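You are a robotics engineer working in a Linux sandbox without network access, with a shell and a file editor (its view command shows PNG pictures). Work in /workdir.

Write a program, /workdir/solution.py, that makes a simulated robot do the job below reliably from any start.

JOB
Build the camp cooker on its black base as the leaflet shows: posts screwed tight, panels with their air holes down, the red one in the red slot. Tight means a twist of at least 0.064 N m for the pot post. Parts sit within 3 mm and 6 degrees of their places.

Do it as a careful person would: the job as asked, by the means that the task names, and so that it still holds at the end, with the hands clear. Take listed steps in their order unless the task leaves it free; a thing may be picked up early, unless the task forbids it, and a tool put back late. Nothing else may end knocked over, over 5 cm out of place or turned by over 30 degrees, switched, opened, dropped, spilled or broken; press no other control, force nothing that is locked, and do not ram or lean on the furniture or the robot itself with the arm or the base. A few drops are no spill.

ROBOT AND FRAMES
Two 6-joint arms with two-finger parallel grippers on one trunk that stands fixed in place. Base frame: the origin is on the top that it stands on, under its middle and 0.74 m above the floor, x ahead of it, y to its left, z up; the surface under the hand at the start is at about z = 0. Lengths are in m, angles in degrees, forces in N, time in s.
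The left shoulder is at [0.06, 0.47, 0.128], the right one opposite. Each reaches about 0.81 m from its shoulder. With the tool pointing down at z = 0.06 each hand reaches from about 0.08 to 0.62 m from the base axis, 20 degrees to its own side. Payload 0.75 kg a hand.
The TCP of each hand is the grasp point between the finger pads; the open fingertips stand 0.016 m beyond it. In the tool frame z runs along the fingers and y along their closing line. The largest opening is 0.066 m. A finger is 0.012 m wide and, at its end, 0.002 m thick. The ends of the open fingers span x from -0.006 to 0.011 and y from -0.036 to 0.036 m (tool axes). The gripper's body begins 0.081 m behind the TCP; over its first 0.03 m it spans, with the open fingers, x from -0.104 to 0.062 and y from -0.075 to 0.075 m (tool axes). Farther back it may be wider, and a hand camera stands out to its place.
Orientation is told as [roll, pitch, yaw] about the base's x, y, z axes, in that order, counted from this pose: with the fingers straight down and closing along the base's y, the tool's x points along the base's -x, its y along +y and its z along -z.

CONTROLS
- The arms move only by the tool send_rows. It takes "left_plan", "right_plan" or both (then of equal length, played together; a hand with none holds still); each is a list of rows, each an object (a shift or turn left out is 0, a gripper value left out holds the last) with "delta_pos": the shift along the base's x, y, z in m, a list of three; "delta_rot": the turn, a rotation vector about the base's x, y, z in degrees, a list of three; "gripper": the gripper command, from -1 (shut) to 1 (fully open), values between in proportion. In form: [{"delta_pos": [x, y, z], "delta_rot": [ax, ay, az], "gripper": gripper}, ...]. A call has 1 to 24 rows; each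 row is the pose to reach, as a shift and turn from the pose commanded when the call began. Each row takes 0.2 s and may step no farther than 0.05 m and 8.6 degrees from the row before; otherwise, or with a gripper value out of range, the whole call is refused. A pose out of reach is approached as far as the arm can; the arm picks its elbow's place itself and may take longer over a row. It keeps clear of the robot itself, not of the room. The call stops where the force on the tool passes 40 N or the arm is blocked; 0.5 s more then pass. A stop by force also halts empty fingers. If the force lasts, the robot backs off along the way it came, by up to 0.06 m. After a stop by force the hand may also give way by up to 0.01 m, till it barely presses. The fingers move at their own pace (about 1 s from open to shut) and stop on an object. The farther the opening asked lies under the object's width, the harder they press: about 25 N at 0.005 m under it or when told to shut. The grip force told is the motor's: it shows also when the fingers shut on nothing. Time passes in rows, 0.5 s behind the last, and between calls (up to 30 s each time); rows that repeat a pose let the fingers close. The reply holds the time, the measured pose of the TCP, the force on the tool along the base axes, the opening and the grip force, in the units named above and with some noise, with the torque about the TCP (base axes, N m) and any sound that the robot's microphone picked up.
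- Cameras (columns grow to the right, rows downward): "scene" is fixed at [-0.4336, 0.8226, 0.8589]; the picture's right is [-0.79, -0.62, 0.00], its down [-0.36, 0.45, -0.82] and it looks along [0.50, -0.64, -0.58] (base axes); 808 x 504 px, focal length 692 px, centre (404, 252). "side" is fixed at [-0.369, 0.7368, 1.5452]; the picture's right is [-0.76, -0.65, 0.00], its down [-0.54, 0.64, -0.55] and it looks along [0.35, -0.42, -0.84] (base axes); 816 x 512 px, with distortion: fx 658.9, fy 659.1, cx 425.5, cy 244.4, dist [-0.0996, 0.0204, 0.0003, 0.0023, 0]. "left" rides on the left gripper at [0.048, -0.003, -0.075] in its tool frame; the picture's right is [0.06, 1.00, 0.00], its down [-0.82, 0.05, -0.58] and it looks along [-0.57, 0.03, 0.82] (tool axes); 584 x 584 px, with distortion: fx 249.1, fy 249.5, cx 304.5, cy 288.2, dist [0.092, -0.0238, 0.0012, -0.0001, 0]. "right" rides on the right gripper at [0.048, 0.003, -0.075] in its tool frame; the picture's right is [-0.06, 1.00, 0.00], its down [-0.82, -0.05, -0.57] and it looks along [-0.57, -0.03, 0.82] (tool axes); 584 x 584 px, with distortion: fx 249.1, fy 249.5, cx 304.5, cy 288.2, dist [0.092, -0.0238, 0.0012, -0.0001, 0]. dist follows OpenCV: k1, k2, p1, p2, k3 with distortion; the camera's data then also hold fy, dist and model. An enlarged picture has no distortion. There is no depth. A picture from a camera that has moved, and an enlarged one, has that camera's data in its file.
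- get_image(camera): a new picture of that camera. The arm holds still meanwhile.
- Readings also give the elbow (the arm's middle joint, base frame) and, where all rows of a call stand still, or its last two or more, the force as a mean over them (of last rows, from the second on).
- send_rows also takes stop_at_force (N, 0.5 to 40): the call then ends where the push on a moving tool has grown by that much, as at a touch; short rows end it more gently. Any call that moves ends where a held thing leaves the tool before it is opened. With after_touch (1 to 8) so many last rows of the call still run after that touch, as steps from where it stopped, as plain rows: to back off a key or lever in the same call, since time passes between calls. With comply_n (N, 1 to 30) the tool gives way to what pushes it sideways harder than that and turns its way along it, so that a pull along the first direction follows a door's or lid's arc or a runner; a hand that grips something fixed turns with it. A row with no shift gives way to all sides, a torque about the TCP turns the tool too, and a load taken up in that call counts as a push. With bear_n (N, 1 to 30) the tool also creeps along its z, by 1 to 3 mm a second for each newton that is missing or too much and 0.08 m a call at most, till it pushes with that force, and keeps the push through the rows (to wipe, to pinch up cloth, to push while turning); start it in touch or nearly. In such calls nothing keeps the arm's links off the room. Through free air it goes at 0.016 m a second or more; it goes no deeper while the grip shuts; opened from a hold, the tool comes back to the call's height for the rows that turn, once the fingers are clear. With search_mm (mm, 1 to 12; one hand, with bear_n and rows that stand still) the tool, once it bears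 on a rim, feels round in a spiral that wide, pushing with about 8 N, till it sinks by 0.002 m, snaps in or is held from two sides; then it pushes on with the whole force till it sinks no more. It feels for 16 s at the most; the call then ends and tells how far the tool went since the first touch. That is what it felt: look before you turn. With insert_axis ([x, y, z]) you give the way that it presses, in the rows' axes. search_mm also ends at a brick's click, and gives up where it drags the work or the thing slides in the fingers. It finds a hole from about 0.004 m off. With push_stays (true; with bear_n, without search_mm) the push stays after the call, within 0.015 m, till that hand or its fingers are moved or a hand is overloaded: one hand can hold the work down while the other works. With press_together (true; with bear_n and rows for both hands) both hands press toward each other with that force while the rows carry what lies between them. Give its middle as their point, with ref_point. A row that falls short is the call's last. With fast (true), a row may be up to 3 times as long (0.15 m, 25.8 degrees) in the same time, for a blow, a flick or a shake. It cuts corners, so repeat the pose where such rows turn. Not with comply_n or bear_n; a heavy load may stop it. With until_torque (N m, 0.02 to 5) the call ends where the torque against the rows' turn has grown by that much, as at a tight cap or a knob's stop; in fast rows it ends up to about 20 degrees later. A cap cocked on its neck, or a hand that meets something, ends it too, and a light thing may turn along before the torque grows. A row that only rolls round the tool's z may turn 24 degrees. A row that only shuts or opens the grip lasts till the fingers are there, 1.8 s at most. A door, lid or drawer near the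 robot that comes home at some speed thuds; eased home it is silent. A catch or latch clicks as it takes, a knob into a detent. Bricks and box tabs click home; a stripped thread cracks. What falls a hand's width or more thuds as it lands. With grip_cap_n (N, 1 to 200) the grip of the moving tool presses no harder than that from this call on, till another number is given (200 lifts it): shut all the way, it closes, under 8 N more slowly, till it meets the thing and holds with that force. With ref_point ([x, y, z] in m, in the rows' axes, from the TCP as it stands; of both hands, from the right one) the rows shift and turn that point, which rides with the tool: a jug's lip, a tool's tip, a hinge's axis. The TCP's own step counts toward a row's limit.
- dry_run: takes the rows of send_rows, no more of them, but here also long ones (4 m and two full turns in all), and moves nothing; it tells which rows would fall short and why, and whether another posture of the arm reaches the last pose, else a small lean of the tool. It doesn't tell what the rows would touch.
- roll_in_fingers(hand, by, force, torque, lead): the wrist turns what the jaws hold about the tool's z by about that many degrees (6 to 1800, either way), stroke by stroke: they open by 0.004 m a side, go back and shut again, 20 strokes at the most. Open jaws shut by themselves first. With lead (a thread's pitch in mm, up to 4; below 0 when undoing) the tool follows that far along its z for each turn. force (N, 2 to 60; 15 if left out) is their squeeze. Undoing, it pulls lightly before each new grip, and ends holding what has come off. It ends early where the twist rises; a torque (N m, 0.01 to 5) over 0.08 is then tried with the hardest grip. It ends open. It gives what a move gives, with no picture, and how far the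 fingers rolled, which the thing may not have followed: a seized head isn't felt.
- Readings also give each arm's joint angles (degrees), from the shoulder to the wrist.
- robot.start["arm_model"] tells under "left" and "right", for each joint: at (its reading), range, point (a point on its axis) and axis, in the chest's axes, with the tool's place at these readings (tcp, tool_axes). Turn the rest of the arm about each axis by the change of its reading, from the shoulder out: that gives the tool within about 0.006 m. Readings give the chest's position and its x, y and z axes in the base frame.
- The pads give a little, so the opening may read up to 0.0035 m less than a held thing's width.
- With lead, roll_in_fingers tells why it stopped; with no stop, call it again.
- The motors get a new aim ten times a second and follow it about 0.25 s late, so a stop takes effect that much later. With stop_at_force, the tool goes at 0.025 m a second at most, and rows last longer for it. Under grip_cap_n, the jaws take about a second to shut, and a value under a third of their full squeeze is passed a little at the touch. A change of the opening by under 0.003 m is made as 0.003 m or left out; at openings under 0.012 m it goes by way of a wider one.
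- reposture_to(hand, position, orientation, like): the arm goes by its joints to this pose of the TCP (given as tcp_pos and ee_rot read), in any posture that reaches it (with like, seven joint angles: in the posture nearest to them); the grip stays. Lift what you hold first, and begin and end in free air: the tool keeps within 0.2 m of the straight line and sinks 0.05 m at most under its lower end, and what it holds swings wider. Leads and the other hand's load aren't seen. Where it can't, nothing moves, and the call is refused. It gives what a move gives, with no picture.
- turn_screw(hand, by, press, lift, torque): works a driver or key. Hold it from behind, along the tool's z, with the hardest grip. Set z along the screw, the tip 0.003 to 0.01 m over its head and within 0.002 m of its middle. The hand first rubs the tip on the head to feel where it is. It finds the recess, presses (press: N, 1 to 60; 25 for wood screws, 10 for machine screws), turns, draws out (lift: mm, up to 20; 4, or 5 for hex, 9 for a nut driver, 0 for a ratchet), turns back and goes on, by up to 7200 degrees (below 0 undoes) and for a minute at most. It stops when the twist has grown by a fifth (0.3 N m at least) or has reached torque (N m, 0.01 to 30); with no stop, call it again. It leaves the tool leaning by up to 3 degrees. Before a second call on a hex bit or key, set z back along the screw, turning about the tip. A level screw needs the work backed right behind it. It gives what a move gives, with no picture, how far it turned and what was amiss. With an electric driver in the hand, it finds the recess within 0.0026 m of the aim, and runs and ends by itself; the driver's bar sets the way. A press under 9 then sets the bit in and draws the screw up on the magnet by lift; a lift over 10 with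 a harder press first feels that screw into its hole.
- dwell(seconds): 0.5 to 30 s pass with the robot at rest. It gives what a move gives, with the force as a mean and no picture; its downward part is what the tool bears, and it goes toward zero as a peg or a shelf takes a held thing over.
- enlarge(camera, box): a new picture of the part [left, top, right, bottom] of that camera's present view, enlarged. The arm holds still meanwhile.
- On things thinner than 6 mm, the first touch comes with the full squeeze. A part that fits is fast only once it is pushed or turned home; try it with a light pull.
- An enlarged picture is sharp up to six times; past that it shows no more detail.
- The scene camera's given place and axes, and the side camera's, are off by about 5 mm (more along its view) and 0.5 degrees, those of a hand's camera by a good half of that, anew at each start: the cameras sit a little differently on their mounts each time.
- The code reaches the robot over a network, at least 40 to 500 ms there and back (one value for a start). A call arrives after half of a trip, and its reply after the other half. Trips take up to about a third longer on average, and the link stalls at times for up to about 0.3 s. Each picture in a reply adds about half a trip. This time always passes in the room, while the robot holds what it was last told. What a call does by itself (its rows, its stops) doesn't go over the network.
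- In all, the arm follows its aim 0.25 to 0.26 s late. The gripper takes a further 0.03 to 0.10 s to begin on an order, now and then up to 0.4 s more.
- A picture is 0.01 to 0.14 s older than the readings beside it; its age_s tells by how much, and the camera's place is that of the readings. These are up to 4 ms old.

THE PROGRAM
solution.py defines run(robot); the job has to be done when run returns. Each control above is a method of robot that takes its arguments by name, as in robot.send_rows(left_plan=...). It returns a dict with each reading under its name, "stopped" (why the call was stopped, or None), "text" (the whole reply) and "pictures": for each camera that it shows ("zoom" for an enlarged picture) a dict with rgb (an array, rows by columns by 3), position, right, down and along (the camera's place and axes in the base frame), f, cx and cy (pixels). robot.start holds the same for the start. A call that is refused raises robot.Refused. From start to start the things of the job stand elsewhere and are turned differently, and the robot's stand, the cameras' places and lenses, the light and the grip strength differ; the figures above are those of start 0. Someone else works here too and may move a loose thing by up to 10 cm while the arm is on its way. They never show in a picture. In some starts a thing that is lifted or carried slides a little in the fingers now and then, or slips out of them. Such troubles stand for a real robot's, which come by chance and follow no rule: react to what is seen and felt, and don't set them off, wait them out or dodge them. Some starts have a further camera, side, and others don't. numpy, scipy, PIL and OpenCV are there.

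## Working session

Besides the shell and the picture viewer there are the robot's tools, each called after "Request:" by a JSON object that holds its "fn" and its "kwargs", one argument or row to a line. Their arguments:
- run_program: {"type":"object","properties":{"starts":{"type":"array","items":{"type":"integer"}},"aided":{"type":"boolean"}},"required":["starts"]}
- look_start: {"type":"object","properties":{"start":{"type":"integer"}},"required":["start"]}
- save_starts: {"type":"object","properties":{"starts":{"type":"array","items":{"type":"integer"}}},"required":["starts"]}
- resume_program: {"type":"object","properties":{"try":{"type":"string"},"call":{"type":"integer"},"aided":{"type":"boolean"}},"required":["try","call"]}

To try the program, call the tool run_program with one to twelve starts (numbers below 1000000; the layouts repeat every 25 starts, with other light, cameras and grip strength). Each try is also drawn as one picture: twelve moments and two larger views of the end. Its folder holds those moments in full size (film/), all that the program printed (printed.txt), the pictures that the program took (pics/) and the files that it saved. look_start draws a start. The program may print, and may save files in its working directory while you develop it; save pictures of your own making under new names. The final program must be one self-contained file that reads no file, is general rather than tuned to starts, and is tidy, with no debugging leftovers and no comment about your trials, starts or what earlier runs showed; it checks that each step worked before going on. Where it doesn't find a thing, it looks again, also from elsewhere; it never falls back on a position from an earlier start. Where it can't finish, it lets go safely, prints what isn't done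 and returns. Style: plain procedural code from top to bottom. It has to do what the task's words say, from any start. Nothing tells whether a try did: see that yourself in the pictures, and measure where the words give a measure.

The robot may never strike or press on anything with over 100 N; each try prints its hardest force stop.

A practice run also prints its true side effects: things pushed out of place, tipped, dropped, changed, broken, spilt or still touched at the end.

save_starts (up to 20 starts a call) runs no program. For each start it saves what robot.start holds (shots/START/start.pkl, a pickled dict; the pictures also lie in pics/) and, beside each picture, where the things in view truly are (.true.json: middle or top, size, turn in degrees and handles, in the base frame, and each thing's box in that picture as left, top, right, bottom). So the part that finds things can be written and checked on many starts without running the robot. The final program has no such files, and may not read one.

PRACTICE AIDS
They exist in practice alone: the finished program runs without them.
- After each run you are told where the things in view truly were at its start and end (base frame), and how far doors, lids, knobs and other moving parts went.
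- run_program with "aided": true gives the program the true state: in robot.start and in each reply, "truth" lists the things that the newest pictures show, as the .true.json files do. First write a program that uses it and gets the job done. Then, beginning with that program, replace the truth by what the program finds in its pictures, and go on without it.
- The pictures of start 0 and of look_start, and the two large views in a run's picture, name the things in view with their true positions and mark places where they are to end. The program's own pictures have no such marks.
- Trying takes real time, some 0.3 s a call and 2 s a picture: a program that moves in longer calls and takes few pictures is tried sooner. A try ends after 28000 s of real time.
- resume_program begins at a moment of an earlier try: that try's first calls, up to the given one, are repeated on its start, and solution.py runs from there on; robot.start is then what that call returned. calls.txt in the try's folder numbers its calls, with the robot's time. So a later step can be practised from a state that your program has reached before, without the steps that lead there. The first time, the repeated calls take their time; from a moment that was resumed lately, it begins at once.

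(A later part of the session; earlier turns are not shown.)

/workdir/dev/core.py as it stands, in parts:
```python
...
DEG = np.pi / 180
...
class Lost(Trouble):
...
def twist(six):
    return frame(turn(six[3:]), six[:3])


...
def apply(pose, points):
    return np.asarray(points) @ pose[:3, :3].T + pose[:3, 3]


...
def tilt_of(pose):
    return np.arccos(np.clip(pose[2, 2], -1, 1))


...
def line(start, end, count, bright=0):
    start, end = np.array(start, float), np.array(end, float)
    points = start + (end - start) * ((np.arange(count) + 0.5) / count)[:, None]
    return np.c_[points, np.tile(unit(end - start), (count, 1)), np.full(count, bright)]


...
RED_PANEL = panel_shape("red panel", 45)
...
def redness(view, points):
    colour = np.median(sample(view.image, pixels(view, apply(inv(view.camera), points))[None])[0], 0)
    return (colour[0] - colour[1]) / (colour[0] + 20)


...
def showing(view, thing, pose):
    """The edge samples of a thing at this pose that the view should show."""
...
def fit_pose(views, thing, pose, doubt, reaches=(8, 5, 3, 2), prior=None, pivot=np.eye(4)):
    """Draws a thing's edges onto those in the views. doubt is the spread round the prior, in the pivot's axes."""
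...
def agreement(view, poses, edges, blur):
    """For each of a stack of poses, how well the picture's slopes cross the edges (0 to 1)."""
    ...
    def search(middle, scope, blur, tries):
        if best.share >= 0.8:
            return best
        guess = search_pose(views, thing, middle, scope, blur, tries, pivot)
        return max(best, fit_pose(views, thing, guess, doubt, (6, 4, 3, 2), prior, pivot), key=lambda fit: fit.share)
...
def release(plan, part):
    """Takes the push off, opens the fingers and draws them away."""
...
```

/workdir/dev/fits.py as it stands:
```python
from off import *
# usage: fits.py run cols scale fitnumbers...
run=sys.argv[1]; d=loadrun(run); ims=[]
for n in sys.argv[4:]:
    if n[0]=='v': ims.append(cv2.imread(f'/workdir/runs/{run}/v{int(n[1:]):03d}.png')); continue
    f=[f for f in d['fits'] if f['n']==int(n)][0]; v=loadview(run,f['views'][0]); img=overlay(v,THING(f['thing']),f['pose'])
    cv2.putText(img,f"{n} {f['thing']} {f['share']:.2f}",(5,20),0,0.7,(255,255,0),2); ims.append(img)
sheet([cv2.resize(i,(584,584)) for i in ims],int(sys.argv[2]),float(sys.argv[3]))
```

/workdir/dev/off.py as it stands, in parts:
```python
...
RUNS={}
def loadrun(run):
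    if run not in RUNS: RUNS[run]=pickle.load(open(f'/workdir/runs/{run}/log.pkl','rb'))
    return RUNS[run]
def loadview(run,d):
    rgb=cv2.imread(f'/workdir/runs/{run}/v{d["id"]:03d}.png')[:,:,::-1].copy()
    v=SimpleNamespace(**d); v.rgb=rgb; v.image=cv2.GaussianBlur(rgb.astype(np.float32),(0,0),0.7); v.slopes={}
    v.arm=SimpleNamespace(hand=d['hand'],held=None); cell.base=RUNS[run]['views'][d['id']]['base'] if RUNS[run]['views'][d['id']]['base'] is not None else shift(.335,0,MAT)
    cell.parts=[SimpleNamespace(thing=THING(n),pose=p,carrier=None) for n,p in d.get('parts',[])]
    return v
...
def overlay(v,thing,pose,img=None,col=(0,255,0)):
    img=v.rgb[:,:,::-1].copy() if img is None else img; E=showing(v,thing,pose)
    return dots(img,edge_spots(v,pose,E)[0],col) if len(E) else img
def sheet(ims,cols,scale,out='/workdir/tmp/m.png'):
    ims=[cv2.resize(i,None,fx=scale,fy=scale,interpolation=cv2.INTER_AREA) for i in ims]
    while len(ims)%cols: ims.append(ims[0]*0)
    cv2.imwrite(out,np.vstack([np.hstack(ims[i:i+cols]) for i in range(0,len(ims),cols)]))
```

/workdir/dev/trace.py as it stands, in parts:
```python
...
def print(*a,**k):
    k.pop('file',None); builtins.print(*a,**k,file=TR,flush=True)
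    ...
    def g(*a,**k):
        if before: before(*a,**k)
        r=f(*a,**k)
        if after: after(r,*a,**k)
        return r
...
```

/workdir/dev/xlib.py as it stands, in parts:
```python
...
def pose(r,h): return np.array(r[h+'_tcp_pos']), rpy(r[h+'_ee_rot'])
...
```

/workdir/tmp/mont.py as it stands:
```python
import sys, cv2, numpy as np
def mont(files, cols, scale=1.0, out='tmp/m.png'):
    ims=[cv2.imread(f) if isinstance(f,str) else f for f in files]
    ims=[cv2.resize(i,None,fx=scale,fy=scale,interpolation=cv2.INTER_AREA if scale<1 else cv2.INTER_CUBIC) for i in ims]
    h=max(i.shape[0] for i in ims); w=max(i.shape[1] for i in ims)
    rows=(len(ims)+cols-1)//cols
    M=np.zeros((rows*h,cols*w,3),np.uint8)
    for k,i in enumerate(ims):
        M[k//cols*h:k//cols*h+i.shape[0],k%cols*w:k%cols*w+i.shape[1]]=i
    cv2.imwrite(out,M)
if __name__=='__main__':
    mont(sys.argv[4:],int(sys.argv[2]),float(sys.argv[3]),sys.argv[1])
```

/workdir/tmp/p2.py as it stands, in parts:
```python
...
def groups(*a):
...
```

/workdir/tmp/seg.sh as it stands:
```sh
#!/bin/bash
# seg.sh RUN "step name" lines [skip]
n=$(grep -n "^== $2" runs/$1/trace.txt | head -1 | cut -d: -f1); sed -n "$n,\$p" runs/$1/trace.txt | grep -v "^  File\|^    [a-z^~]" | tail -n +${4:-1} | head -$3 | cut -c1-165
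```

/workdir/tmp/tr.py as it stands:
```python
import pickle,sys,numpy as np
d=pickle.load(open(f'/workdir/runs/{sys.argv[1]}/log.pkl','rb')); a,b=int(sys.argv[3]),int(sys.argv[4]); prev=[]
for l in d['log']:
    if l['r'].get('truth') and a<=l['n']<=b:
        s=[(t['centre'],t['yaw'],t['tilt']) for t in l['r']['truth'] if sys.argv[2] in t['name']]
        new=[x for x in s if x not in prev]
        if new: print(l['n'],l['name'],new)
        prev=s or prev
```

View /workdir/runs/042_start312/film.png

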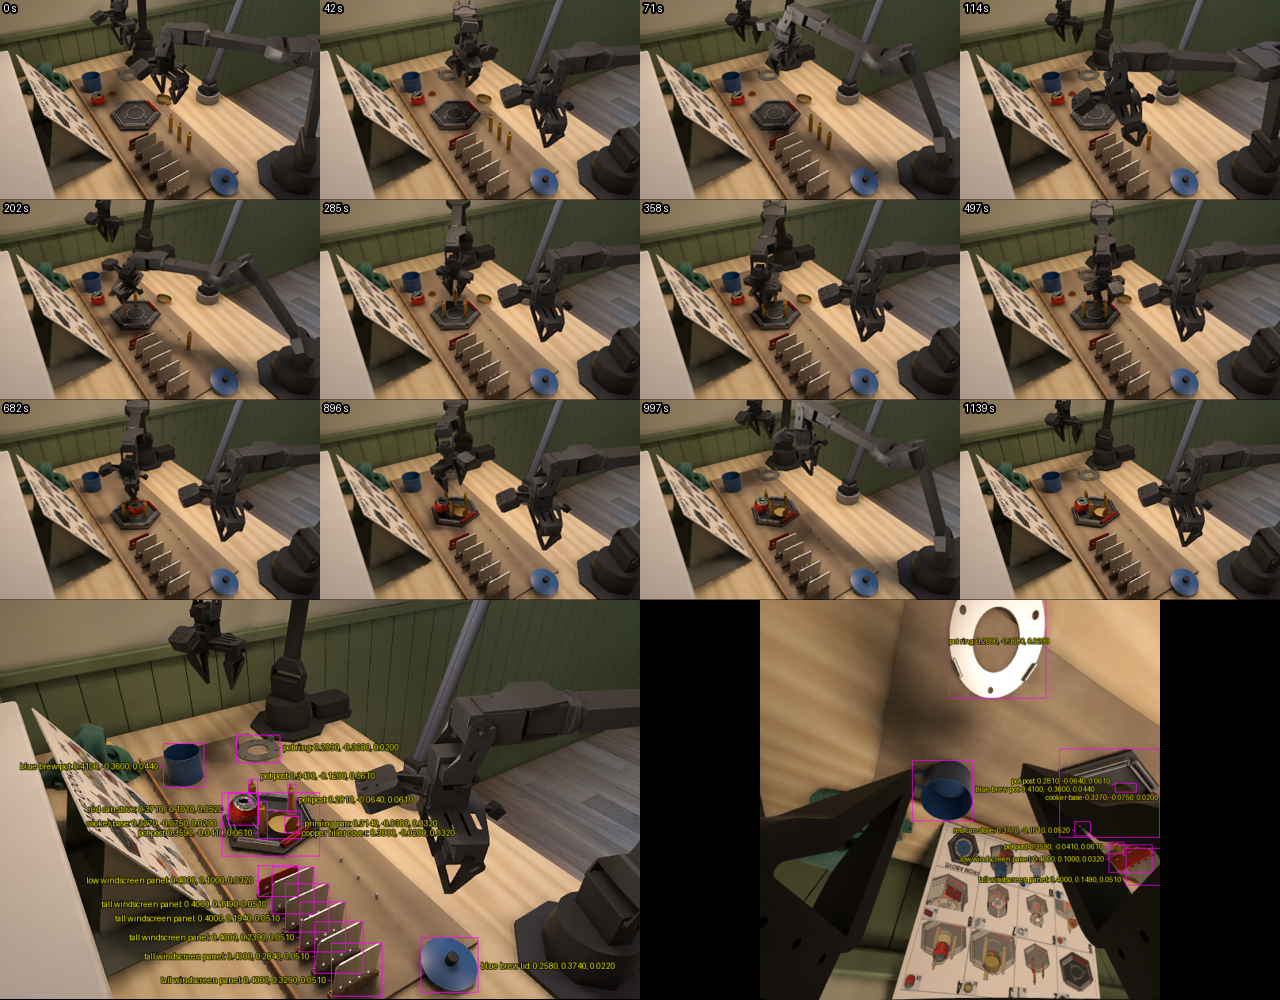

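```bash
cd /workdir && tmp/seg.sh 042_start319 "post at 120" 60 | cut -c1-150 | head -48; python3 tmp/tr.py 042_start319 "pot post" 112 132 | cut -c1-200
```

```text
== post at 120 degrees c106 t215
 take post c106 t215 left cost 0.5 at [266.4 211.8 9.1] grip [0.0 0.0 56.0] lean 0
   grip   c107 t217 36 -> 35.9 0.0N
      fit114 c109 v[45] post share 0.84 n 86 at [266.35 211.72   9.45] tilt 0.2 d [-0.23  0.3   0.57  0.01 -0.17  0.  ]
   creep  c110 t225 off [0.4 0.0 -0.1 0.3 0.2 0.1] z 75.3 F [0.3 0.3 0.4]
   settle c110 t225 off [0.4 0.0 -0.1 0.3 0.2 0.1] z 75.3 F [0.3 0.3 0.4]
   grip   c111 t226 0 -> 14.1 32.3N
   creep  c112 t229 off [-0.5 0.2 -0.8 -0.3 -0.2 0.1] z 103.2 F [0.2 0.5 -1.7]
      fit115 c113 v[46] post share 0.78 n 79 at [266.04 211.72  38.04] tilt 0.4 d [-0.03 -0.01 -0.54 -0.13  0.05 -0.  ]
      fit116 c113 v[46] post share 0.80 n 81 at [266.03 211.72  38.02] tilt 0.4 d [-0.03 -0.01 -0.56 -0.12  0.06 -0.  ]
      fit117 c113 v[46] post share 0.79 n 80 at [266.04 211.72  38.  ] tilt 0.4 d [-0.03 -0.01 -0.58 -0.11  0.06 -0.  ]
 put c113 t229 [-23.5 40.7 14.0]
      fit118 c115 v[47] base share 0.93 n 233 at [339.64 -47.53   8.78] tilt 0.0 d [ 0.12 -0.02  0.18 -0.04 -0.01  0.09]
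      fit119 c116 v[48] post share 0.82 n 83 at [315.97  -7.06  46.97] tilt 0.4 d [-0.05  0.07  0.18 -0.04 -0.03  0.  ]
      fit120 c116 v[48] post share 0.80 n 81 at [316.01  -7.09  46.59] tilt 0.2 d [-0.01  0.04 -0.21  0.11  0.06  0.  ]
   creep  c117 t237 off [-1.1 0.2 -0.4 0.2 0.2 -0.1] z 97.7 F [0.5 -1.4 -0.1]
   settle c119 t239 off [-0.5 0.7 -2.7 0.4 0.2 0.2] z 95.4 F [2.2 -3.7 -1.7]
   off_seat beside 0.3 above 7.8 tilt 0.4
   creep  c120 t240 off [0.7 -0.9 5.2 -0.1 -0.2 -0.0] z 90.8 F [1.2 -2.9 0.6]
   off_seat beside 1.1 above 3.2 tilt 0.2
      fit121 c121 v[49] post share 0.78 n 79 at [315.7   -7.93  26.1 ] tilt 0.4 d [-0.2   0.45 -0.15  0.52  0.25  0.  ]
      fit122 c121 v[49] post share 0.69 n 70 at [317.23 -11.03  25.42] tilt 1.6 d [ 1.33 -2.65 -0.83 -1.32 -0.6  -0.01]
      fit123 c121 v[49] post share 0.55 n 56 at [325.23 -22.39  23.16] tilt 11.6 d [  9.33 -14.02  -3.09  -9.52  -6.34  -0.03]
   off_seat beside 1.2 above 3.3 tilt 0.4
 release c121 t240
   creep  c122 t242 off [0.9 -1.8 4.4 -0.4 -0.2 -0.0] z 96.6 F [-0.4 -0.8 -0.7]
   grip   c123 t243 27 -> 27.1 0.1N
   creep  c124 t246 off [0.2 -0.6 4.0 -0.8 -0.4 0.0] z 148.2 F [-1.8 2.9 -0.1]
      fit124 c125 v[50] base share 0.95 n 324 at [339.67 -47.73   9.05] tilt 0.0 d [-0.01  0.21 -0.31 -0.03 -0.01 -0.08]
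      fit125 c126 v[51] post share 0.28 n 28 at [324.49 -16.29  34.09] tilt 2.5 d [-0.08  0.45 -0.12  0.6  -0.16  0.03]
      fit126 c126 v[51] post share 0.28 n 28 at [324.83 -16.63  31.75] tilt 2.2 d [ 0.28  0.16  0.39  0.32 -0.62  0.01]
      fit127 c126 v[51] post share 0.30 n 30 at [324.58 -16.2   33.72] tilt 2.4 d [ 0.48 -1.27 -1.09 -0.72 -0.25 -0.03]
      fit128 c126 v[51] post share 0.30 n 31 at [325.24 -18.1   35.98] tilt 4.3 d [ 0.27 -0.4  -1.3   0.22 -0.15  0.02]
      fit129 c126 v[51] post share 0.29 n 30 at [325.42 -18.43  34.55] tilt 4.1 d [ 0.01 -0.24 -0.8   0.2   0.03  0.01]
      fit130 c126 v[51] post share 0.23 n 23 at [325.   -17.69  38.06] tilt 4.9 d [ 0.09 -0.12  0.27 -0.13 -0.25  0.01]
      fit131 c126 v[51] post share 0.28 n 29 at [325.46 -18.48  34.14] tilt 3.5 d [-0.34  0.    0.87 -0.01  0.08 -0.  ]
      fit132 c128 v[52] base share 0.95 n 348 at [339.48 -47.3    8.98] tilt 0.1 d [ 0.04 -0.11 -0.27 -0.01  0.05 -0.04]
      fit133 c129 v[51, 53] post share 0.29 n 59 at [325.42 -18.27  33.87] tilt 3.4 d [-0.25 -0.06 -0.05  0.11 -0.03  0.01]
      fit134 c129 v[51, 53] post share 0.25 n 52 at [325.86 -19.1   31.4 ] tilt 3.9 d [-0.16  0.01 -0.48  0.36  0.07  0.02]
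      fit135 c129 v[51, 53] post share 0.28 n 56 at [325.36 -18.29  34.65] tilt 3.4 d [-0.11 -0.06 -0.27  0.01 -0.05  0.  ]
      fit136 c129 v[51, 53] post share 0.27 n 49 at [333.63 -11.18  59.25] tilt 9.4 d [-0.11  0.48  1.05  0.   -0.15  0.01]
      fit137 c129 v[51, 53] post share 0.28 n 58 at [325.4  -18.21  34.05] tilt 3.3 d [-0.23  0.11  0.28  0.27 -0.03  0.01]
      fit138 c129 v[51, 53] post share 0.21 n 37 at [337.57 -12.84  47.37] tilt 12.5 d [ 0.45  0.54  0.21  0.4  -0.41  0.12]
      fit139 c129 v[51, 53] post share 0.29 n 60 at [325.45 -18.22  33.59] tilt 3.4 d [-0.14  0.08 -0.52  0.38 -0.16  0.02]
the post does not show in its seat
 RECOVER post c129 t253 Lost('the post does not show in its seat') open 27.1
   grip   c130 t258 43 -> 43.0 0.1N
      fit140 c134 v[54] post share 0.38 n 39 at [321.01 -10.49  21.11] tilt 7.7 d [ 0.12 -0.02 -0.23  0.04 -1.32  0.09]
112 send_rows [([0.311, -0.097, 0.065], -104.0, 0), ([0.382, -0.055, 0.065], -58.0, 0), ([0.264, 0.205, 0.08], -90.0, 0)]
114 send_rows [([0.312, -0.015, 0.089], -104.0, 0)]
115 enlarge [([0.311, -0.014, 0.089], -104.0, 0)]
116 enlarge [([0.311, -0.014, 0.088], -104.0, 0)]
117 send_rows [([0.31, -0.014, 0.074], -104.0, 1)]
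118 send_rows [([0.31, -0.013, 0.071], -104.0, 1)]
119 send_rows [([0.311, -0.014, 0.072], -104.0, 1)]
120 send_rows [([0.311, -0.016, 0.067], -104.0, 0)]
122 send_rows [([0.312, -0.017, 0.073], -104.0, 0)]
123 send_rows [([0.334, -0.061, 0.029], -161.0, 93)]
```

```bash
cd /workdir && python3 tmp/tr.py 042_start307 "tall wind" 555 575 | cut -c1-260; tmp/seg.sh 042_start307 "tall panel at 120" 16 | cut -c1-150; tmp/seg.sh 042_start310 "the last check" 400 | grep -A8 "red panel" | tail -22 | cut -c1-170
```

```text
555 enlarge [([0.374, -0.122, 0.062], 31.0, 0), ([0.296, -0.123, 0.062], -29.0, 0), ([0.412, -0.054, 0.062], -89.0, 0), ([0.373, 0.013, 0.062], 151.0, 0), ([0.4, 0.329, 0.051], 0.0, 6)]
563 send_rows [([0.4, 0.327, 0.052], 0.0, 3)]
564 send_rows [([0.396, 0.313, 0.061], 0.0, 22)]
565 send_rows [([0.396, 0.282, 0.022], 0.0, 90)]
== tall panel at 120 degrees c558 t1066
 take tall panel c558 t1066 left cost 2.8 at [385.2 335.2 9.0] grip [0.0 0.0 77.0] lean 0
   grip   c559 t1068 22 -> 21.8 0.0N
      fit334 c561 v[185] tall panel share 0.98 n 87 at [384.82 330.27   8.91] tilt 6.5 d [-0.38 -4.95 -0.09 -6.51 -0.01  0.2 ]
   creep  c562 t1077 off [0.1 0.1 -0.6 0.2 0.0 -0.1] z 95.0 F [-0.1 0.0 1.4]
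   settle c562 t1077 off [0.1 0.1 -0.6 0.2 0.0 -0.1] z 95.0 F [-0.1 0.0 1.4]
   grip   c563 t1078 0 -> 1.2 22.0N
   [564 send_rows] stopped in row 8 (left hand): the held thing left the tool; the commanded pose is now the measured one []
a part slipped out of the left hand
 RECOVER tall panel c564 t1081 Lost('a part slipped out of the left hand') open 0.0
   grip   c565 t1082 16 -> 16.0 0.0N
      fit335 c568 v[186] tall panel share 0.31 n 26 at [387.94 333.14   8.6 ] tilt 11.0 d [ 3.12  2.87 -0.31 -4.54 -0.05  0.04]
      fit336 c568 v[186] tall panel share 0.30 n 25 at [378.43 333.03   8.61] tilt 11.0 d [-6.4   2.76 -0.3  -4.53 -0.05  0.05]
      fit337 c568 v[186] tall panel share 0.44 n 36 at [391.49 331.54   8.78] tilt 10.6 d [ 6.67  1.26 -0.14 -4.1  -0.02  0.25]
      fit338 c571 v[186, 187] tall panel share 0.17 n 30 at [376.72 334.2   14.97] tilt 13.8 d [ 3.28  1.   -0.55  0.88 -2.2  -0.16]
      fit339 c571 v[186, 187] tall panel share 0.18 n 32 at [377.95 339.92  13.17] tilt 10.3 d [ 6.91  1.61 -2.5   1.35 -4.83 -0.  ]
      fit351 c740 v[253] red panel share 0.78 n 40 at [252.59 -56.41  19.16] tilt 3.5 d [ 0.36 -1.92  0.04  0.07 -3.5  -0.13]
      fit352 c740 v[253] red panel share 0.80 n 41 at [252.64 -56.4   19.17] tilt 3.6 d [ 0.41 -1.91  0.05  0.07 -3.57 -0.18]
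   off_seat beside 1.9 above 0.0 tilt 3.6
 seated True c740 t1591
   TRUTH red panel [-2.0 -0.6 -0.5] yaw -89.0 tilt 6 base [0.334, -0.056, 0.02] -89.0 panels [6, 0, 0, 0, 0, 0]
   firm True c740 t1591 lean -2.4 yaw -0.18
## checkpoint 24 at call 740 clock 1591.2
finished c740 t1591
== drawing the hand back c740 t1591
== drawing the hand back c742 t1600
The cooker is built.
real 2621 cpu 119
```

```bash
cd /workdir && tmp/seg.sh 042_start310 "red panel" 900 | grep "^==\|red panel\|firm" | grep -v "tall" | awk '/red panel|^==/{print; p=1; next} p&&/firm/{print; p=0}' | cut -c1-150 | tail -50
```

```text
== red panel c605 t1282
 take red panel c605 t1282 left cost 10.2 at [396.0 101.2 9.0] grip [-10.0 0.0 40.0] lean 0
      fit296 c609 v[203] red panel share 0.87 n 72 at [397.72 100.95   9.19] tilt 0.0 d [ 1.74 -0.29  0.19 -0.02 -0.03  0.67]
      fit297 c613 v[204] red panel share 0.91 n 84 at [397.02 102.    33.64] tilt 0.5 d [-0.19  0.06 -0.37  0.04  0.04  0.  ]
      fit298 c613 v[204] red panel share 0.91 n 84 at [397.04 102.    33.62] tilt 0.5 d [-0.18  0.07 -0.4   0.05  0.03  0.  ]
      fit300 c617 v[206] red panel share 0.97 n 89 at [254.38 -56.22  47.57] tilt 5.9 d [-0.   -0.03  0.02 -0.04  0.02 -0.  ]
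      fit301 c621 v[207] red panel share 0.97 n 75 at [254.87 -56.14  24.08] tilt 6.0 d [-0.07  0.46  0.28  0.5   0.07  0.02]
      fit303 c626 v[209] red panel share 1.00 n 83 at [254.76 -56.69  19.22] tilt 2.7 d [ 0.39 -0.54  0.07  0.04 -2.71  0.1 ]
   TRUTH red panel [-1.0 -0.6 0.5] yaw -89.0 tilt 3 base [0.334, -0.056, 0.02] -89.0 panels [3, 0, 0, 0, 0, 0]
   firm True c626 t1326 lean -1.7 yaw 0.10
== standing the panels upright c626 t1326
   firm True c630 t1335 lean 0.0 yaw 0.57
      fit315 c653 v[221] red panel share 0.99 n 82 at [254.74 -56.66  18.79] tilt 2.8 d [ 0.35 -0.64 -0.01  0.   -2.75  0.07]
   TRUTH red panel [-1.0 -0.6 0.5] yaw -89.0 tilt 3 base [0.334, -0.056, 0.02] -89.0 panels [3, 0, 0, 0, 0, 0]
   firm True c653 t1391 lean -1.8 yaw 0.07
== pot c653 t1391
== lid c675 t1433
== the last check c701 t1492
   firm True c714 t1521 lean -0.0 yaw 0.57
      fit351 c740 v[253] red panel share 0.78 n 40 at [252.59 -56.41  19.16] tilt 3.5 d [ 0.36 -1.92  0.04  0.07 -3.5  -0.13]
      fit352 c740 v[253] red panel share 0.80 n 41 at [252.64 -56.4   19.17] tilt 3.6 d [ 0.41 -1.91  0.05  0.07 -3.57 -0.18]
   TRUTH red panel [-2.0 -0.6 -0.5] yaw -89.0 tilt 6 base [0.334, -0.056, 0.02] -89.0 panels [6, 0, 0, 0, 0, 0]
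   firm True c740 t1591 lean -2.4 yaw -0.18
== drawing the hand back c740 t1591
== drawing the hand back c742 t1600
```

```bash
cd /workdir && cat > tmp/relz.py <<'Q'
import re,glob,numpy as np,collections,sys
D=collections.defaultdict(list)
for f in sum([glob.glob(f'/workdir/runs/{r}_start*/trace.txt') for r in sys.argv[1:]],[]):
    t=open(f,errors='ignore').read()
    for b in re.split(r'\n take ',t)[1:]:
        name=b.split(' c')[0]
        m=re.search(r'creep +c\d+ t\d+ off \[[^\]]*\] z (\S+) F \[\S+ \S+ (\S+)\]\n(?:(?!   creep)[^\n]*\n)*?   off_seat beside (\S+) above (\S+) tilt \S+\n release[^\n]*\n   creep +c\d+ t\d+ off \[(\S+) (\S+) (\S+) [^\]]*\] z (\S+) F \[\S+ \S+ (\S+)\]',b)
        if m: D[name].append([float(x) for x in m.groups()])
for k,v in D.items():
    a=np.array(v); rise=a[:,7]-a[:,0]; h=a[:,3]+rise; q=lambda x: np.percentile(x,[5,25,50,75,95,100]).round(1)
    print(f'{k:11s} n{len(a)} above',q(a[:,3]),'Fz',q(a[:,1]),'rise',q(rise),'height',q(h),'side',q(np.hypot(a[:,4],a[:,5]))[2:])
Q
python3 tmp/relz.py 037 039 041 042
```

```text
post        n141 above [-0.5 -0.3  0.   0.3  1.6  3.4] Fz [ 0.   3.3  5.4  7.7  9.8 10.4] rise [-0.1  0.   0.1  0.2  1.2  5.8] height [-0.5 -0.1  0.1  0.4  2.3  9.1] side [0.3 0.4 0.7 2. ]
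pan         n45 above [-0.7 -0.3  0.3  0.7  2.   2.9] Fz [ 0.3  3.5  6.9  8.9 11.2 11.7] rise [-0.2  0.1  0.2  0.7  1.6  2.5] height [-0.6 -0.1  0.8  1.7  2.5  4.1] side [0.5 0.9 1.2 1.5]
stove       n67 above [-0.3  0.1  0.3  0.6  1.   1.5] Fz [0.7 2.2 3.6 4.4 6.3 8.2] rise [-0.2  0.   0.4  1.6  4.   5.5] height [-0.2  0.3  0.9  2.   4.3  5.9] side [0.5 0.9 1.2 2.3]
cover       n57 above [-0.5 -0.1  0.1  0.3  0.6  2.2] Fz [0.8 3.6 4.5 6.5 8.8 9.9] rise [0.1 0.3 0.5 1.1 3.4 4.8] height [-0.1  0.3  0.7  1.2  3.9  5.5] side [0.5 0.8 1.5 1.7]
ring        n43 above [0.4 0.6 0.8 1.  1.3 1.5] Fz [1.2 2.8 3.3 4.8 8.2 8.6] rise [-0.1  0.   0.2  0.6  2.2  3.9] height [0.4 0.8 1.1 1.6 3.4 4.6] side [0.4 0.7 1.2 1.4]
tall panel  n244 above [-0.2  0.1  0.3  0.6  1.2  2.8] Fz [ 0.1  1.6  4.   5.7  8.5 14.1] rise [-0.1  0.1  0.4  1.3  3.2  8.9] height [-0.1  0.3  0.9  1.8  3.9  9.5] side [0.4 0.6 0.9 1.5]
red panel   n39 above [-3.5 -2.4 -1.6  0.   0.9  3.3] Fz [ 0.2  0.6  1.   1.3  1.8 10.4] rise [-1.  -0.3  0.3  1.5  2.9  5.1] height [-3.6 -2.3 -1.   0.8  2.9  8.4] side [0.3 0.5 1.2 2. ]
pot         n46 above [-0.5 -0.3 -0.2  0.   0.7  0.9] Fz [-0.1  0.8  1.8  3.1  5.   5.7] rise [-0.1  0.1  0.5  1.4  2.3  2.6] height [-0.4 -0.   0.2  1.2  2.3  2.6] side [0.5 0.9 1.2 1.5]
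lid         n47 above [-0.9 -0.7 -0.4 -0.1  0.4  0.7] Fz [0.2 0.9 1.5 2.2 4.  7. ] rise [0.  0.2 0.8 1.8 3.2 3.6] height [-0.7 -0.4  0.4  1.8  3.1  4.2] side [0.4 0.7 1.1 1.4]
```

```bash
cd /workdir && tmp/seg.sh 042_start310 "the last check" 400 | tail -18 | cut -c1-170; python3 dev/fits.py 042_start310 3 1 315 351 350
```

```text
 seated True c734 t1576
   TRUTH tall panel [0.8 -0.2 0.5] yaw -149.0 tilt 0 base [0.334, -0.056, 0.02] -89.0 panels [6, 0, 0, 0, 0, 0]
   firm True c734 t1576 lean 0.1 yaw 0.65
 plan_wedge c734 t1576 left cost 20.7 pad [0.0 0.0 43.0] axis [17.3 18.0] room [4.6 5.0]
   grip   c736 t1584 18 -> 17.9 0.1N
      fit350 c739 v[252] base share 0.73 n 69 at [330.23 -53.19   9.12] tilt 0.1 d [-0.34 -0.01 -0.44 -0.05  0.03  0.66]
      fit351 c740 v[253] red panel share 0.78 n 40 at [252.59 -56.41  19.16] tilt 3.5 d [ 0.36 -1.92  0.04  0.07 -3.5  -0.13]
      fit352 c740 v[253] red panel share 0.80 n 41 at [252.64 -56.4   19.17] tilt 3.6 d [ 0.41 -1.91  0.05  0.07 -3.57 -0.18]
   off_seat beside 1.9 above 0.0 tilt 3.6
 seated True c740 t1591
   TRUTH red panel [-2.0 -0.6 -0.5] yaw -89.0 tilt 6 base [0.334, -0.056, 0.02] -89.0 panels [6, 0, 0, 0, 0, 0]
   firm True c740 t1591 lean -2.4 yaw -0.18
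## checkpoint 24 at call 740 clock 1591.2
finished c740 t1591
== drawing the hand back c740 t1591
== drawing the hand back c742 t1600
The cooker is built.
real 2621 cpu 119
```

View /workdir/tmp/m.png

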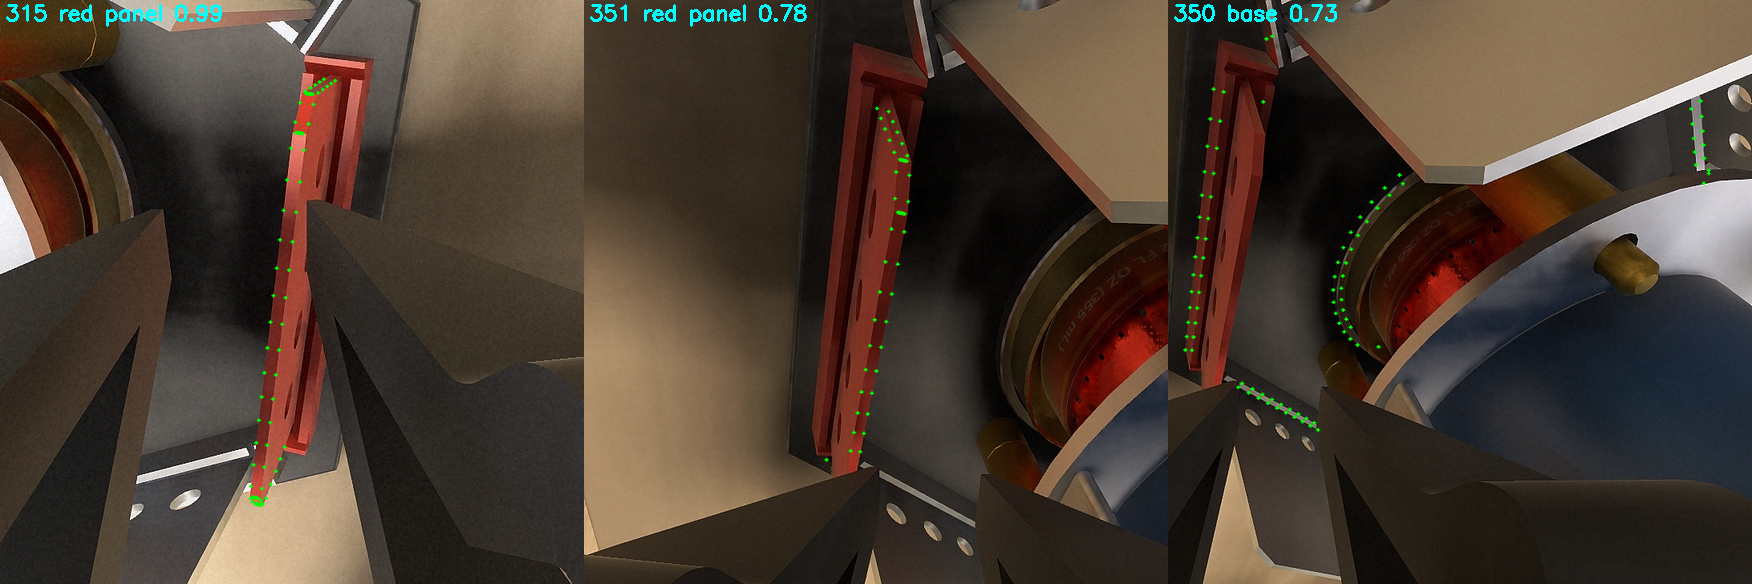

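```bash
cd /workdir && cat tmp/standchk.py; cat dev/off.py
```

```text
import sys,glob,os,time; sys.path.insert(0,'/workdir/dev')
from off import *
def old(views,thing,pose,off):
    pivot, doubt = shift(z=thing.top), loose_doubt(thing)
    yaw = {1: 18 + off, 3: 4 + 2 * off}.get(thing.turns, 0)
    span = spread(off + 4, off + 4, 3 * len(views), 2 + off / 2, 2 + off / 2, yaw)
    fits = []
    while len(fits) < 3 and all(fit.share < 0.8 for fit in fits):
        guess = search_pose(views, thing, pose, span, (2, 3, 1.5)[len(fits)], 6000, pivot)
        fits.append(fit_pose(views, thing, guess, doubt, (6, 4, 3, 2), None, pivot))
    return max(fits, key=lambda fit: fit.share),len(fits)
def new(views,thing,pose,off):
    pivot, doubt = shift(z=thing.top), loose_doubt(thing)
    yaw = {1: 18 + off, 3: 4 + 2 * off}.get(thing.turns, 0)
    span = spread(off + 4, off + 4, 3 * len(views), 2 + off / 2, 2 + off / 2, yaw)
    best=None; n=0
    for blur,scale in ROUNDS:
        if best is not None and best.share>=0.8: break
        n+=1
        if scale is None: guess = search_pose(views, thing, best.pose, spread(2,2,4,5,5,yaw/4), blur, 6000, pivot)
        else: guess = search_pose(views, thing, pose, span*[1,1,scale,scale,scale,1], blur, int(6000*scale), pivot)
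        fit=fit_pose(views, thing, guess, doubt, (6, 4, 3, 2), None, pivot)
        if best is None or fit.share>best.share: best=fit
    return best,n
ROUNDS=[(2,1),(3,1),(1.5,1),(3,3),(1.5,None),(2,3),(1,None)]
def cases(run):
    d=loadrun(run); seen=set()
    for f in d['fits']:
        if f['thing'] in('base','finger') or f['thing'].endswith('panel') or len(f['views'])!=1 or f['views'][0]['id'] in seen: continue
        th=THING(f['thing'])
        if not np.allclose(f['doubt'],loose_doubt(th)) or f['views'][0]['fx']<260 and f['views'][0]['opening']>0.06 and th is not STOVE: continue
        vid=f['views'][0]['id']; seen.add(vid)
        G=[g for g in d['fits'] if len(g['views'])==1 and g['views'][0]['id']==vid and g['thing']==f['thing']]
        yield f,th,max(g['share'] for g in G)
if __name__=='__main__':
  for p in sorted(glob.glob('/workdir/runs/03[79]*/log.pkl')):
    run=p.split('/')[-2]
    for f,th,sh in cases(run):
        if sh<0.66:
            v=loadview(run,f['views'][0]); c=[p.pose for p in cell.parts if p.thing.name==th.name and p.pose is not None]
            if not c: continue
            pose=min(c,key=lambda q:norm((q-f['pose0'])[:3,3]))
            if norm((pose-f['pose0'])[:3,3])>0.03: continue
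            T=[t for t in RUNS[run]['views'][v.id]['truth'] or [] if norm(np.array(t['centre'])-apply(pose,[0,0,th.top/2]))<0.02]
            out=[]
            for k in range(2):
                b,n=new([v],th,pose,4); out.append(f'{b.share:.2f}/{n} z{b.pose[2,3]*1e3:.0f} t{tilt_of(b.pose)/DEG:.0f}')
            print(run[-8:],f'v{v.id}',th.name,f'was {sh:.2f} from z{pose[2,3]*1e3:.0f} t{tilt_of(pose)/DEG:.0f}',out,[(t['name'][:9],t['tilt']) for t in T],flush=True)
    RUNS.clear()
import pickle,sys,numpy as np,cv2
sys.path.insert(0,'/workdir/dev'); sys.path.insert(0,'/workdir/tmp')
import core
from core import *
from mont import mont
np.set_printoptions(precision=2,suppress=True,linewidth=220)
S6=np.array([1e3,1e3,1e3,57.296,57.296,57.296])
cell.parts=[]
RUNS={}
def loadrun(run):
    if run not in RUNS: RUNS[run]=pickle.load(open(f'/workdir/runs/{run}/log.pkl','rb'))
    return RUNS[run]
def loadview(run,d):
    rgb=cv2.imread(f'/workdir/runs/{run}/v{d["id"]:03d}.png')[:,:,::-1].copy()
    v=SimpleNamespace(**d); v.rgb=rgb; v.image=cv2.GaussianBlur(rgb.astype(np.float32),(0,0),0.7); v.slopes={}
    v.arm=SimpleNamespace(hand=d['hand'],held=None); cell.base=RUNS[run]['views'][d['id']]['base'] if RUNS[run]['views'][d['id']]['base'] is not None else shift(.335,0,MAT)
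    cell.parts=[SimpleNamespace(thing=THING(n),pose=p,carrier=None) for n,p in d.get('parts',[])]
    return v
def THING(n): return [t for t in vars(core).values() if isinstance(t,SimpleNamespace) and getattr(t,'name',0)==n][0]
def dots(img,uv,col=(0,255,0),r=20):
    for u in uv:
        if np.all(np.abs(u)<3000): cv2.circle(img,(int(u[0]*16),int(u[1]*16)),r,col,-1,cv2.LINE_AA,4)
    return img
def overlay(v,thing,pose,img=None,col=(0,255,0)):
    img=v.rgb[:,:,::-1].copy() if img is None else img; E=showing(v,thing,pose)
    return dots(img,edge_spots(v,pose,E)[0],col) if len(E) else img
def sheet(ims,cols,scale,out='/workdir/tmp/m.png'):
    ims=[cv2.resize(i,None,fx=scale,fy=scale,interpolation=cv2.INTER_AREA) for i in ims]
    while len(ims)%cols: ims.append(ims[0]*0)
    cv2.imwrite(out,np.vstack([np.hstack(ims[i:i+cols]) for i in range(0,len(ims),cols)]))
```

```bash
cd /workdir && cat > tmp/redchk.py <<'Q'
import sys,glob,os,time; sys.path.insert(0,'/workdir/dev')
from off import *
for p in sorted(sum([glob.glob(f'/workdir/runs/{r}_start*/log.pkl') for r in sys.argv[1:]],[])):
    run=p.split('/')[-2]; d=loadrun(run); seen={}
    for f in d['fits']:
        if f['thing'].endswith('panel') and len(f['views'])==1 and f['prior'] is not None and abs(f['pivot'][2,3]-0.005)<1e-6 and f['prior'][2,3]>0.015: seen.setdefault(f['views'][0]['id'],[]).append(f)
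    out=[]
    for vid,G in seen.items():
        f=max(G,key=lambda g:g['share']); V=d['views'][vid]
        T=[t for t in V['truth'] or [] if 'windscreen' in t['name'] and norm((np.array(t['centre'])-f['pose'][:3,3])[:2])<0.025]
        if not T: continue
        est=tilt_of(f['pose'])/DEG
        if f['share']<0.9 or abs(est-T[0]['tilt'])>1.5: out.append(f"{f['thing'][0]}{f['n']}:sh{f['share']:.2f}/n{f['count']}/{est:.1f}vs{T[0]['tilt']}"+('!!' if abs(est-T[0]['tilt'])>1.5 else ''))
    print(run[-8:],len(seen),' '.join(out)); RUNS.clear()
Q
python3 tmp/redchk.py 039 041 042 | cut -c1-300
```

```text
start201 36 t208:sh0.84/n75/3.5vs6!! t235:sh0.90/n80/0.1vs0 t246:sh0.88/n56/6.5vs6 t251:sh0.89/n79/0.1vs0
start202 34 t279:sh0.81/n67/0.0vs0 r388:sh0.81/n42/3.3vs0!!
start205 2 t269:sh0.26/n19/0.0vs23!! t277:sh0.63/n56/13.9vs23!!
start207 38 t280:sh0.89/n79/6.4vs6
start208 36 t226:sh0.84/n70/6.5vs6 t249:sh0.89/n79/0.0vs0 t264:sh0.78/n62/0.2vs0 t268:sh0.87/n77/0.1vs0 t278:sh0.85/n71/6.4vs6 t283:sh0.82/n65/0.2vs0 r333:sh0.87/n72/5.5vs5 t340:sh0.87/n77/0.1vs0 t342:sh0.90/n80/0.0vs0 t393:sh0.89/n79/0.1vs0
start210 41 t255:sh0.81/n65/0.1vs0 t257:sh0.89/n79/0.1vs0 t294:sh0.87/n77/0.1vs0 t316:sh0.89/n79/0.1vs0 t324:sh0.90/n80/6.4vs6 t334:sh0.79/n70/0.0vs0 t337:sh0.88/n70/0.0vs0
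start211 50 t236:sh0.94/n79/0.8vs4!! t309:sh0.89/n79/0.0vs0 t341:sh0.90/n80/0.1vs0 r356:sh0.86/n73/6.4vs6 t369:sh0.90/n80/0.0vs0 t403:sh0.89/n70/0.1vs0 r409:sh0.74/n39/3.5vs0!!
start212 33 t279:sh0.91/n81/3.3vs0!! t313:sh0.90/n80/0.1vs0 t328:sh0.89/n71/0.0vs0 t330:sh0.88/n78/0.1vs0 t363:sh0.88/n78/0.1vs0 t380:sh0.90/n80/0.1vs0 t421:sh0.85/n67/0.1vs0 t423:sh0.89/n79/0.1vs0 r427:sh0.79/n42/0.1vs0
start214 53 t260:sh0.82/n73/4.7vs6 t289:sh0.85/n76/0.1vs0 t306:sh0.85/n68/6.4vs6 t308:sh0.85/n68/0.1vs0 t310:sh0.79/n70/0.0vs0 t375:sh0.79/n70/6.5vs6 t380:sh0.86/n69/0.1vs0 t382:sh0.84/n75/0.1vs0 t385:sh0.79/n70/6.4vs6 t389:sh0.90/n80/6.5vs6 t391:sh0.84/n75/6.6vs6 t393:sh0.84/n75/5.4vs5 r406:sh0.86/
start215 37 t214:sh0.93/n78/3.6vs6!! t244:sh0.84/n75/0.0vs0 t246:sh0.88/n78/0.0vs0 t258:sh0.84/n67/0.1vs0 r300:sh0.89/n74/6.4vs6
start217 35 t379:sh0.90/n80/5.6vs6 t383:sh0.89/n79/0.2vs0 t399:sh0.88/n78/0.1vs0
start220 42 t224:sh0.88/n78/3.5vs6!! t231:sh0.84/n70/6.5vs6 t269:sh0.81/n72/0.0vs0 t287:sh0.88/n78/0.0vs0 t325:sh0.87/n77/0.0vs0 t330:sh0.81/n72/0.0vs0 t342:sh0.85/n76/0.0vs0 r390:sh0.78/n39/0.2vs0
start300 58 t268:sh0.93/n83/3.5vs0!! t277:sh0.88/n75/6.3vs6 t309:sh0.84/n75/0.1vs0 t324:sh0.77/n61/6.6vs6 t329:sh0.76/n60/5.8vs6 t336:sh0.76/n60/6.8vs6 t340:sh0.81/n72/0.0vs0 t356:sh0.89/n74/0.1vs0 t375:sh0.88/n78/6.6vs6 r392:sh0.84/n70/5.7vs6 r397:sh0.57/n49/3.9vs6!! r412:sh0.88/n73/0.3vs0 t414:sh0
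start301 67 t285:sh0.90/n80/0.1vs0 r296:sh0.88/n73/6.2vs6 t392:sh0.83/n74/0.0vs0 t401:sh0.89/n70/6.5vs6 r415:sh0.84/n42/0.0vs0 t436:sh0.81/n72/0.0vs0 r446:sh0.84/n42/0.1vs0 t455:sh0.85/n76/0.0vs0
start302 61 t314:sh0.93/n83/3.6vs6!! t372:sh0.83/n74/0.0vs0 t390:sh0.85/n76/0.1vs0 r530:sh0.88/n42/0.1vs0
start303 46 t210:sh0.89/n79/5.7vs6 t242:sh0.85/n76/0.1vs0 t259:sh0.87/n77/0.1vs0 r390:sh0.76/n47/0.1vs0
start304 39 t252:sh0.90/n80/6.5vs6 t272:sh0.90/n80/0.1vs0 r338:sh0.88/n73/6.5vs6 t406:sh0.89/n68/0.1vs0
start306 45 t280:sh0.89/n75/6.4vs6 t368:sh0.90/n80/0.1vs0 t372:sh0.89/n70/0.1vs0
start318 34 t433:sh0.89/n79/0.0vs0 t458:sh0.84/n75/6.2vs6 t494:sh0.84/n75/0.1vs0 t508:sh0.83/n74/0.2vs0 t510:sh0.90/n80/0.1vs0 t530:sh0.90/n80/0.1vs0
start319 15 t238:sh0.91/n81/2.1vs0!! t248:sh0.89/n79/0.1vs0 t253:sh0.85/n67/6.5vs6 t255:sh0.89/n66/1.5vs1
start321 41 t252:sh0.89/n70/0.0vs0 t292:sh0.74/n66/0.0vs0 t346:sh0.90/n80/6.4vs6 t360:sh0.88/n78/0.0vs0 t373:sh0.81/n72/0.1vs0 t411:sh0.85/n67/0.1vs0 r417:sh0.81/n51/0.4vs0
start322 0 
start323 48 t274:sh0.88/n78/0.1vs0 t320:sh0.76/n61/0.1vs0 t324:sh0.80/n71/0.1vs0 t396:sh0.83/n74/0.1vs0 t457:sh0.77/n61/0.1vs0
start324 35 t262:sh0.88/n78/5.6vs6 t272:sh0.85/n76/0.0vs0 t279:sh0.82/n66/0.0vs0 t314:sh0.80/n64/0.0vs0 t316:sh0.85/n76/0.0vs0 t328:sh0.88/n74/6.4vs6 t331:sh0.87/n69/0.0vs0 r363:sh0.77/n64/6.5vs6 r442:sh0.82/n45/0.3vs0
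start307 18 t293:sh0.90/n80/6.4vs6 t318:sh0.83/n74/0.0vs0 t328:sh0.86/n73/6.5vs6 t333:sh0.90/n80/0.0vs0
start308 42 t223:sh0.88/n78/0.1vs0 t289:sh0.90/n80/0.2vs0 t294:sh0.90/n80/0.2vs0 t307:sh0.85/n58/6.5vs6 t336:sh0.90/n80/0.1vs0 t343:sh0.85/n76/0.0vs0 t345:sh0.89/n79/0.0vs0 t349:sh0.90/n80/0.2vs0 t353:sh0.85/n76/0.1vs0 t394:sh0.88/n74/0.1vs0 r402:sh0.80/n39/0.9vs0
start309 59 t215:sh0.83/n74/9.1vs6!! r321:sh0.88/n64/5.7vs6 t422:sh0.90/n80/0.0vs0 r448:sh0.88/n43/0.3vs0
start310 32 r352:sh0.80/n41/3.6vs6!!
start311 43 t363:sh0.89/n79/1.4vs0 t375:sh0.85/n67/0.0vs0 t415:sh0.82/n73/0.0vs0 t463:sh0.89/n79/6.4vs6 t555:sh0.90/n80/0.1vs0 r560:sh0.81/n46/0.3vs0
start312 0 
start313 47 t256:sh0.90/n71/3.8vs4 t293:sh0.88/n78/6.0vs6 t314:sh0.89/n71/0.0vs0 t329:sh0.88/n78/0.1vs0 t370:sh0.87/n77/0.0vs0 t377:sh0.87/n77/0.1vs0 t379:sh0.89/n79/0.1vs0 t387:sh0.84/n67/0.1vs0 t416:sh0.84/n66/0.1vs0 t420:sh0.90/n80/0.1vs0
start315 43 t307:sh0.84/n66/5.8vs6 t316:sh0.88/n70/0.1vs0 t332:sh0.83/n74/5.2vs5 t364:sh0.90/n80/0.1vs0 t411:sh0.84/n75/0.0vs0 t471:sh0.82/n65/0.0vs0
start316 47 t319:sh0.89/n79/6.3vs6 t326:sh0.86/n69/0.0vs0 r386:sh0.85/n50/0.3vs0
start318 39 t299:sh0.90/n71/0.1vs0 t301:sh0.90/n80/0.1vs0 t309:sh0.77/n59/6.6vs6 t314:sh0.90/n80/6.3vs6 t326:sh0.89/n79/6.6vs6
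start319 0 
start322 45 t314:sh0.89/n70/3.4vs3 t315:sh0.87/n77/3.2vs3 t395:sh0.79/n70/4.2vs6!! t401:sh0.81/n72/5.6vs6 r462:sh0.84/n70/5.2vs6 t541:sh0.86/n68/0.1vs0 r549:sh0.80/n40/3.7vs4
```

```bash
cd /workdir && cat > tmp/redchk2.py <<'Q'
import sys,glob,os,time; sys.path.insert(0,'/workdir/dev')
from off import *
ims=[]
for run,n in (('039_start202',388),('039_start211',409),('042_start310',352),('042_start322',549),('041_start301',446),('042_start308',402)):
    d=loadrun(run); f=[g for g in d['fits'] if g['n']==n][0]; v=loadview(run,f['views'][0]); th=RED_PANEL
    print(run,n)
    for k in range(-8,9,2):
        P=f['prior']@f['pivot']@twist([0,0,0,k*DEG,0,0])@inv(f['pivot'])
        g=fit_pose([v],th,P,f['doubt'],(4,3,2),f['prior'],f['pivot']); E=showing(v,th,g.pose)
        top=apply(g.pose,line((-0.03,0,th.top),(0.03,0,th.top),15)[:,:3])
        print('  ',k,'lean %.1f share %.2f n %d'%(apply(inv(f['prior'])@g.pose,[0,0,th.top])[1]*1e3,g.share,g.count),'agree',np.array([agreement(v,g.pose[None],E,b)[0] for b in (.8,1.5,2)]),'red %.2f'%redness(v,top))
    ims.append(overlay(v,th,f['pose'])); RUNS.clear()
sheet(ims,3,1)
Q
python3 tmp/redchk2.py | awk '/^0/{print; delete s; next} !s[$3]++'
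```

```text
039_start202 388
   -8 lean 4.4 share 0.20 n 12 agree [0.17 0.17 0.17] red 0.09
   -4 lean 2.3 share 0.57 n 30 agree [0.17 0.19 0.21] red 0.60
   0 lean 0.3 share 0.29 n 15 agree [0.1 0.1 0.1] red 0.60
   4 lean -3.2 share 0.18 n 9 agree [0.07 0.09 0.1 ] red 0.60
   6 lean -4.1 share 0.21 n 11 agree [0.05 0.09 0.09] red 0.59
   8 lean -5.6 share 0.24 n 13 agree [0.07 0.09 0.1 ] red 0.55
039_start211 409
   -8 lean 4.5 share 0.26 n 17 agree [0.12 0.13 0.14] red 0.06
   -4 lean 2.4 share 0.45 n 25 agree [0.22 0.23 0.23] red 0.59
   -2 lean 2.5 share 0.57 n 30 agree [0.3  0.33 0.33] red 0.58
   0 lean 0.4 share 0.35 n 18 agree [0.17 0.2  0.19] red 0.56
   4 lean -3.0 share 0.12 n 6 agree [0.08 0.1  0.1 ] red 0.55
   6 lean -4.5 share 0.20 n 10 agree [0.04 0.06 0.06] red 0.55
   8 lean -5.5 share 0.38 n 19 agree [0.16 0.19 0.2 ] red 0.54
042_start310 352
   -8 lean 5.6 share 0.00 n 0 agree [-0.  0.  0.] red 0.07
   -6 lean 4.0 share 0.12 n 7 agree [-0.01 -0.01  0.  ] red 0.06
   -4 lean 2.8 share 0.00 n 0 agree [0. 0. 0.] red 0.07
   -2 lean 3.9 share 0.00 n 0 agree [0.01 0.01 0.01] red 0.06
   0 lean -0.4 share 0.25 n 13 agree [0.12 0.11 0.09] red 0.17
   2 lean -1.4 share 0.20 n 10 agree [-0.06 -0.06 -0.02] red 0.47
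   4 lean -2.4 share 0.63 n 32 agree [0.26 0.28 0.27] red 0.50
   6 lean -4.4 share 0.33 n 17 agree [0.18 0.19 0.21] red 0.52
   8 lean -5.6 share 0.31 n 16 agree [0.07 0.06 0.05] red 0.50
042_start322 549
   -8 lean 5.6 share 0.00 n 0 agree [-0.03 -0.05 -0.06] red 0.08
   -6 lean 4.2 share 0.00 n 0 agree [-0.02 -0.04 -0.04] red 0.08
   -4 lean 2.9 share 0.09 n 6 agree [-0.02 -0.03 -0.03] red 0.08
   -2 lean 1.4 share 0.00 n 0 agree [-0.01 -0.02 -0.01] red 0.08
   0 lean -0.5 share 0.27 n 15 agree [0.16 0.17 0.17] red 0.09
   4 lean -2.6 share 0.80 n 40 agree [0.49 0.55 0.54] red 0.49
   6 lean -4.6 share 0.29 n 14 agree [0.12 0.14 0.15] red 0.52
041_start301 446
   -8 lean 5.5 share 0.00 n 0 agree [-0.   -0.    0.01] red 0.09
   -6 lean 3.8 share 0.08 n 5 agree [0.02 0.02 0.04] red 0.08
   -4 lean 2.1 share 0.31 n 17 agree [0.19 0.18 0.17] red 0.10
   0 lean 0.1 share 0.84 n 42 agree [0.48 0.54 0.53] red 0.54
   2 lean -1.9 share 0.19 n 9 agree [0.13 0.15 0.15] red 0.57
   6 lean -4.2 share 0.00 n 0 agree [0.04 0.04 0.04] red 0.57
   8 lean -5.1 share 0.12 n 6 agree [0.1  0.11 0.1 ] red 0.57
042_start308 402
   -8 lean 4.7 share 0.15 n 10 agree [0.03 0.04 0.03] red 0.07
   -6 lean 3.9 share 0.12 n 7 agree [0.05 0.09 0.12] red 0.07
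   -4 lean 3.0 share 0.31 n 16 agree [0.06 0.05 0.06] red 0.08
   -2 lean 0.9 share 0.49 n 24 agree [0.22 0.26 0.25] red 0.60
   2 lean -1.2 share 0.21 n 10 agree [0.09 0.1  0.1 ] red 0.58
   4 lean -2.8 share 0.00 n 0 agree [-0.01 -0.   -0.  ] red 0.59
   6 lean -4.6 share 0.12 n 6 agree [0.07 0.09 0.08] red 0.58
   8 lean -6.1 share 0.16 n 8 agree [0.05 0.08 0.1 ] red 0.54
```

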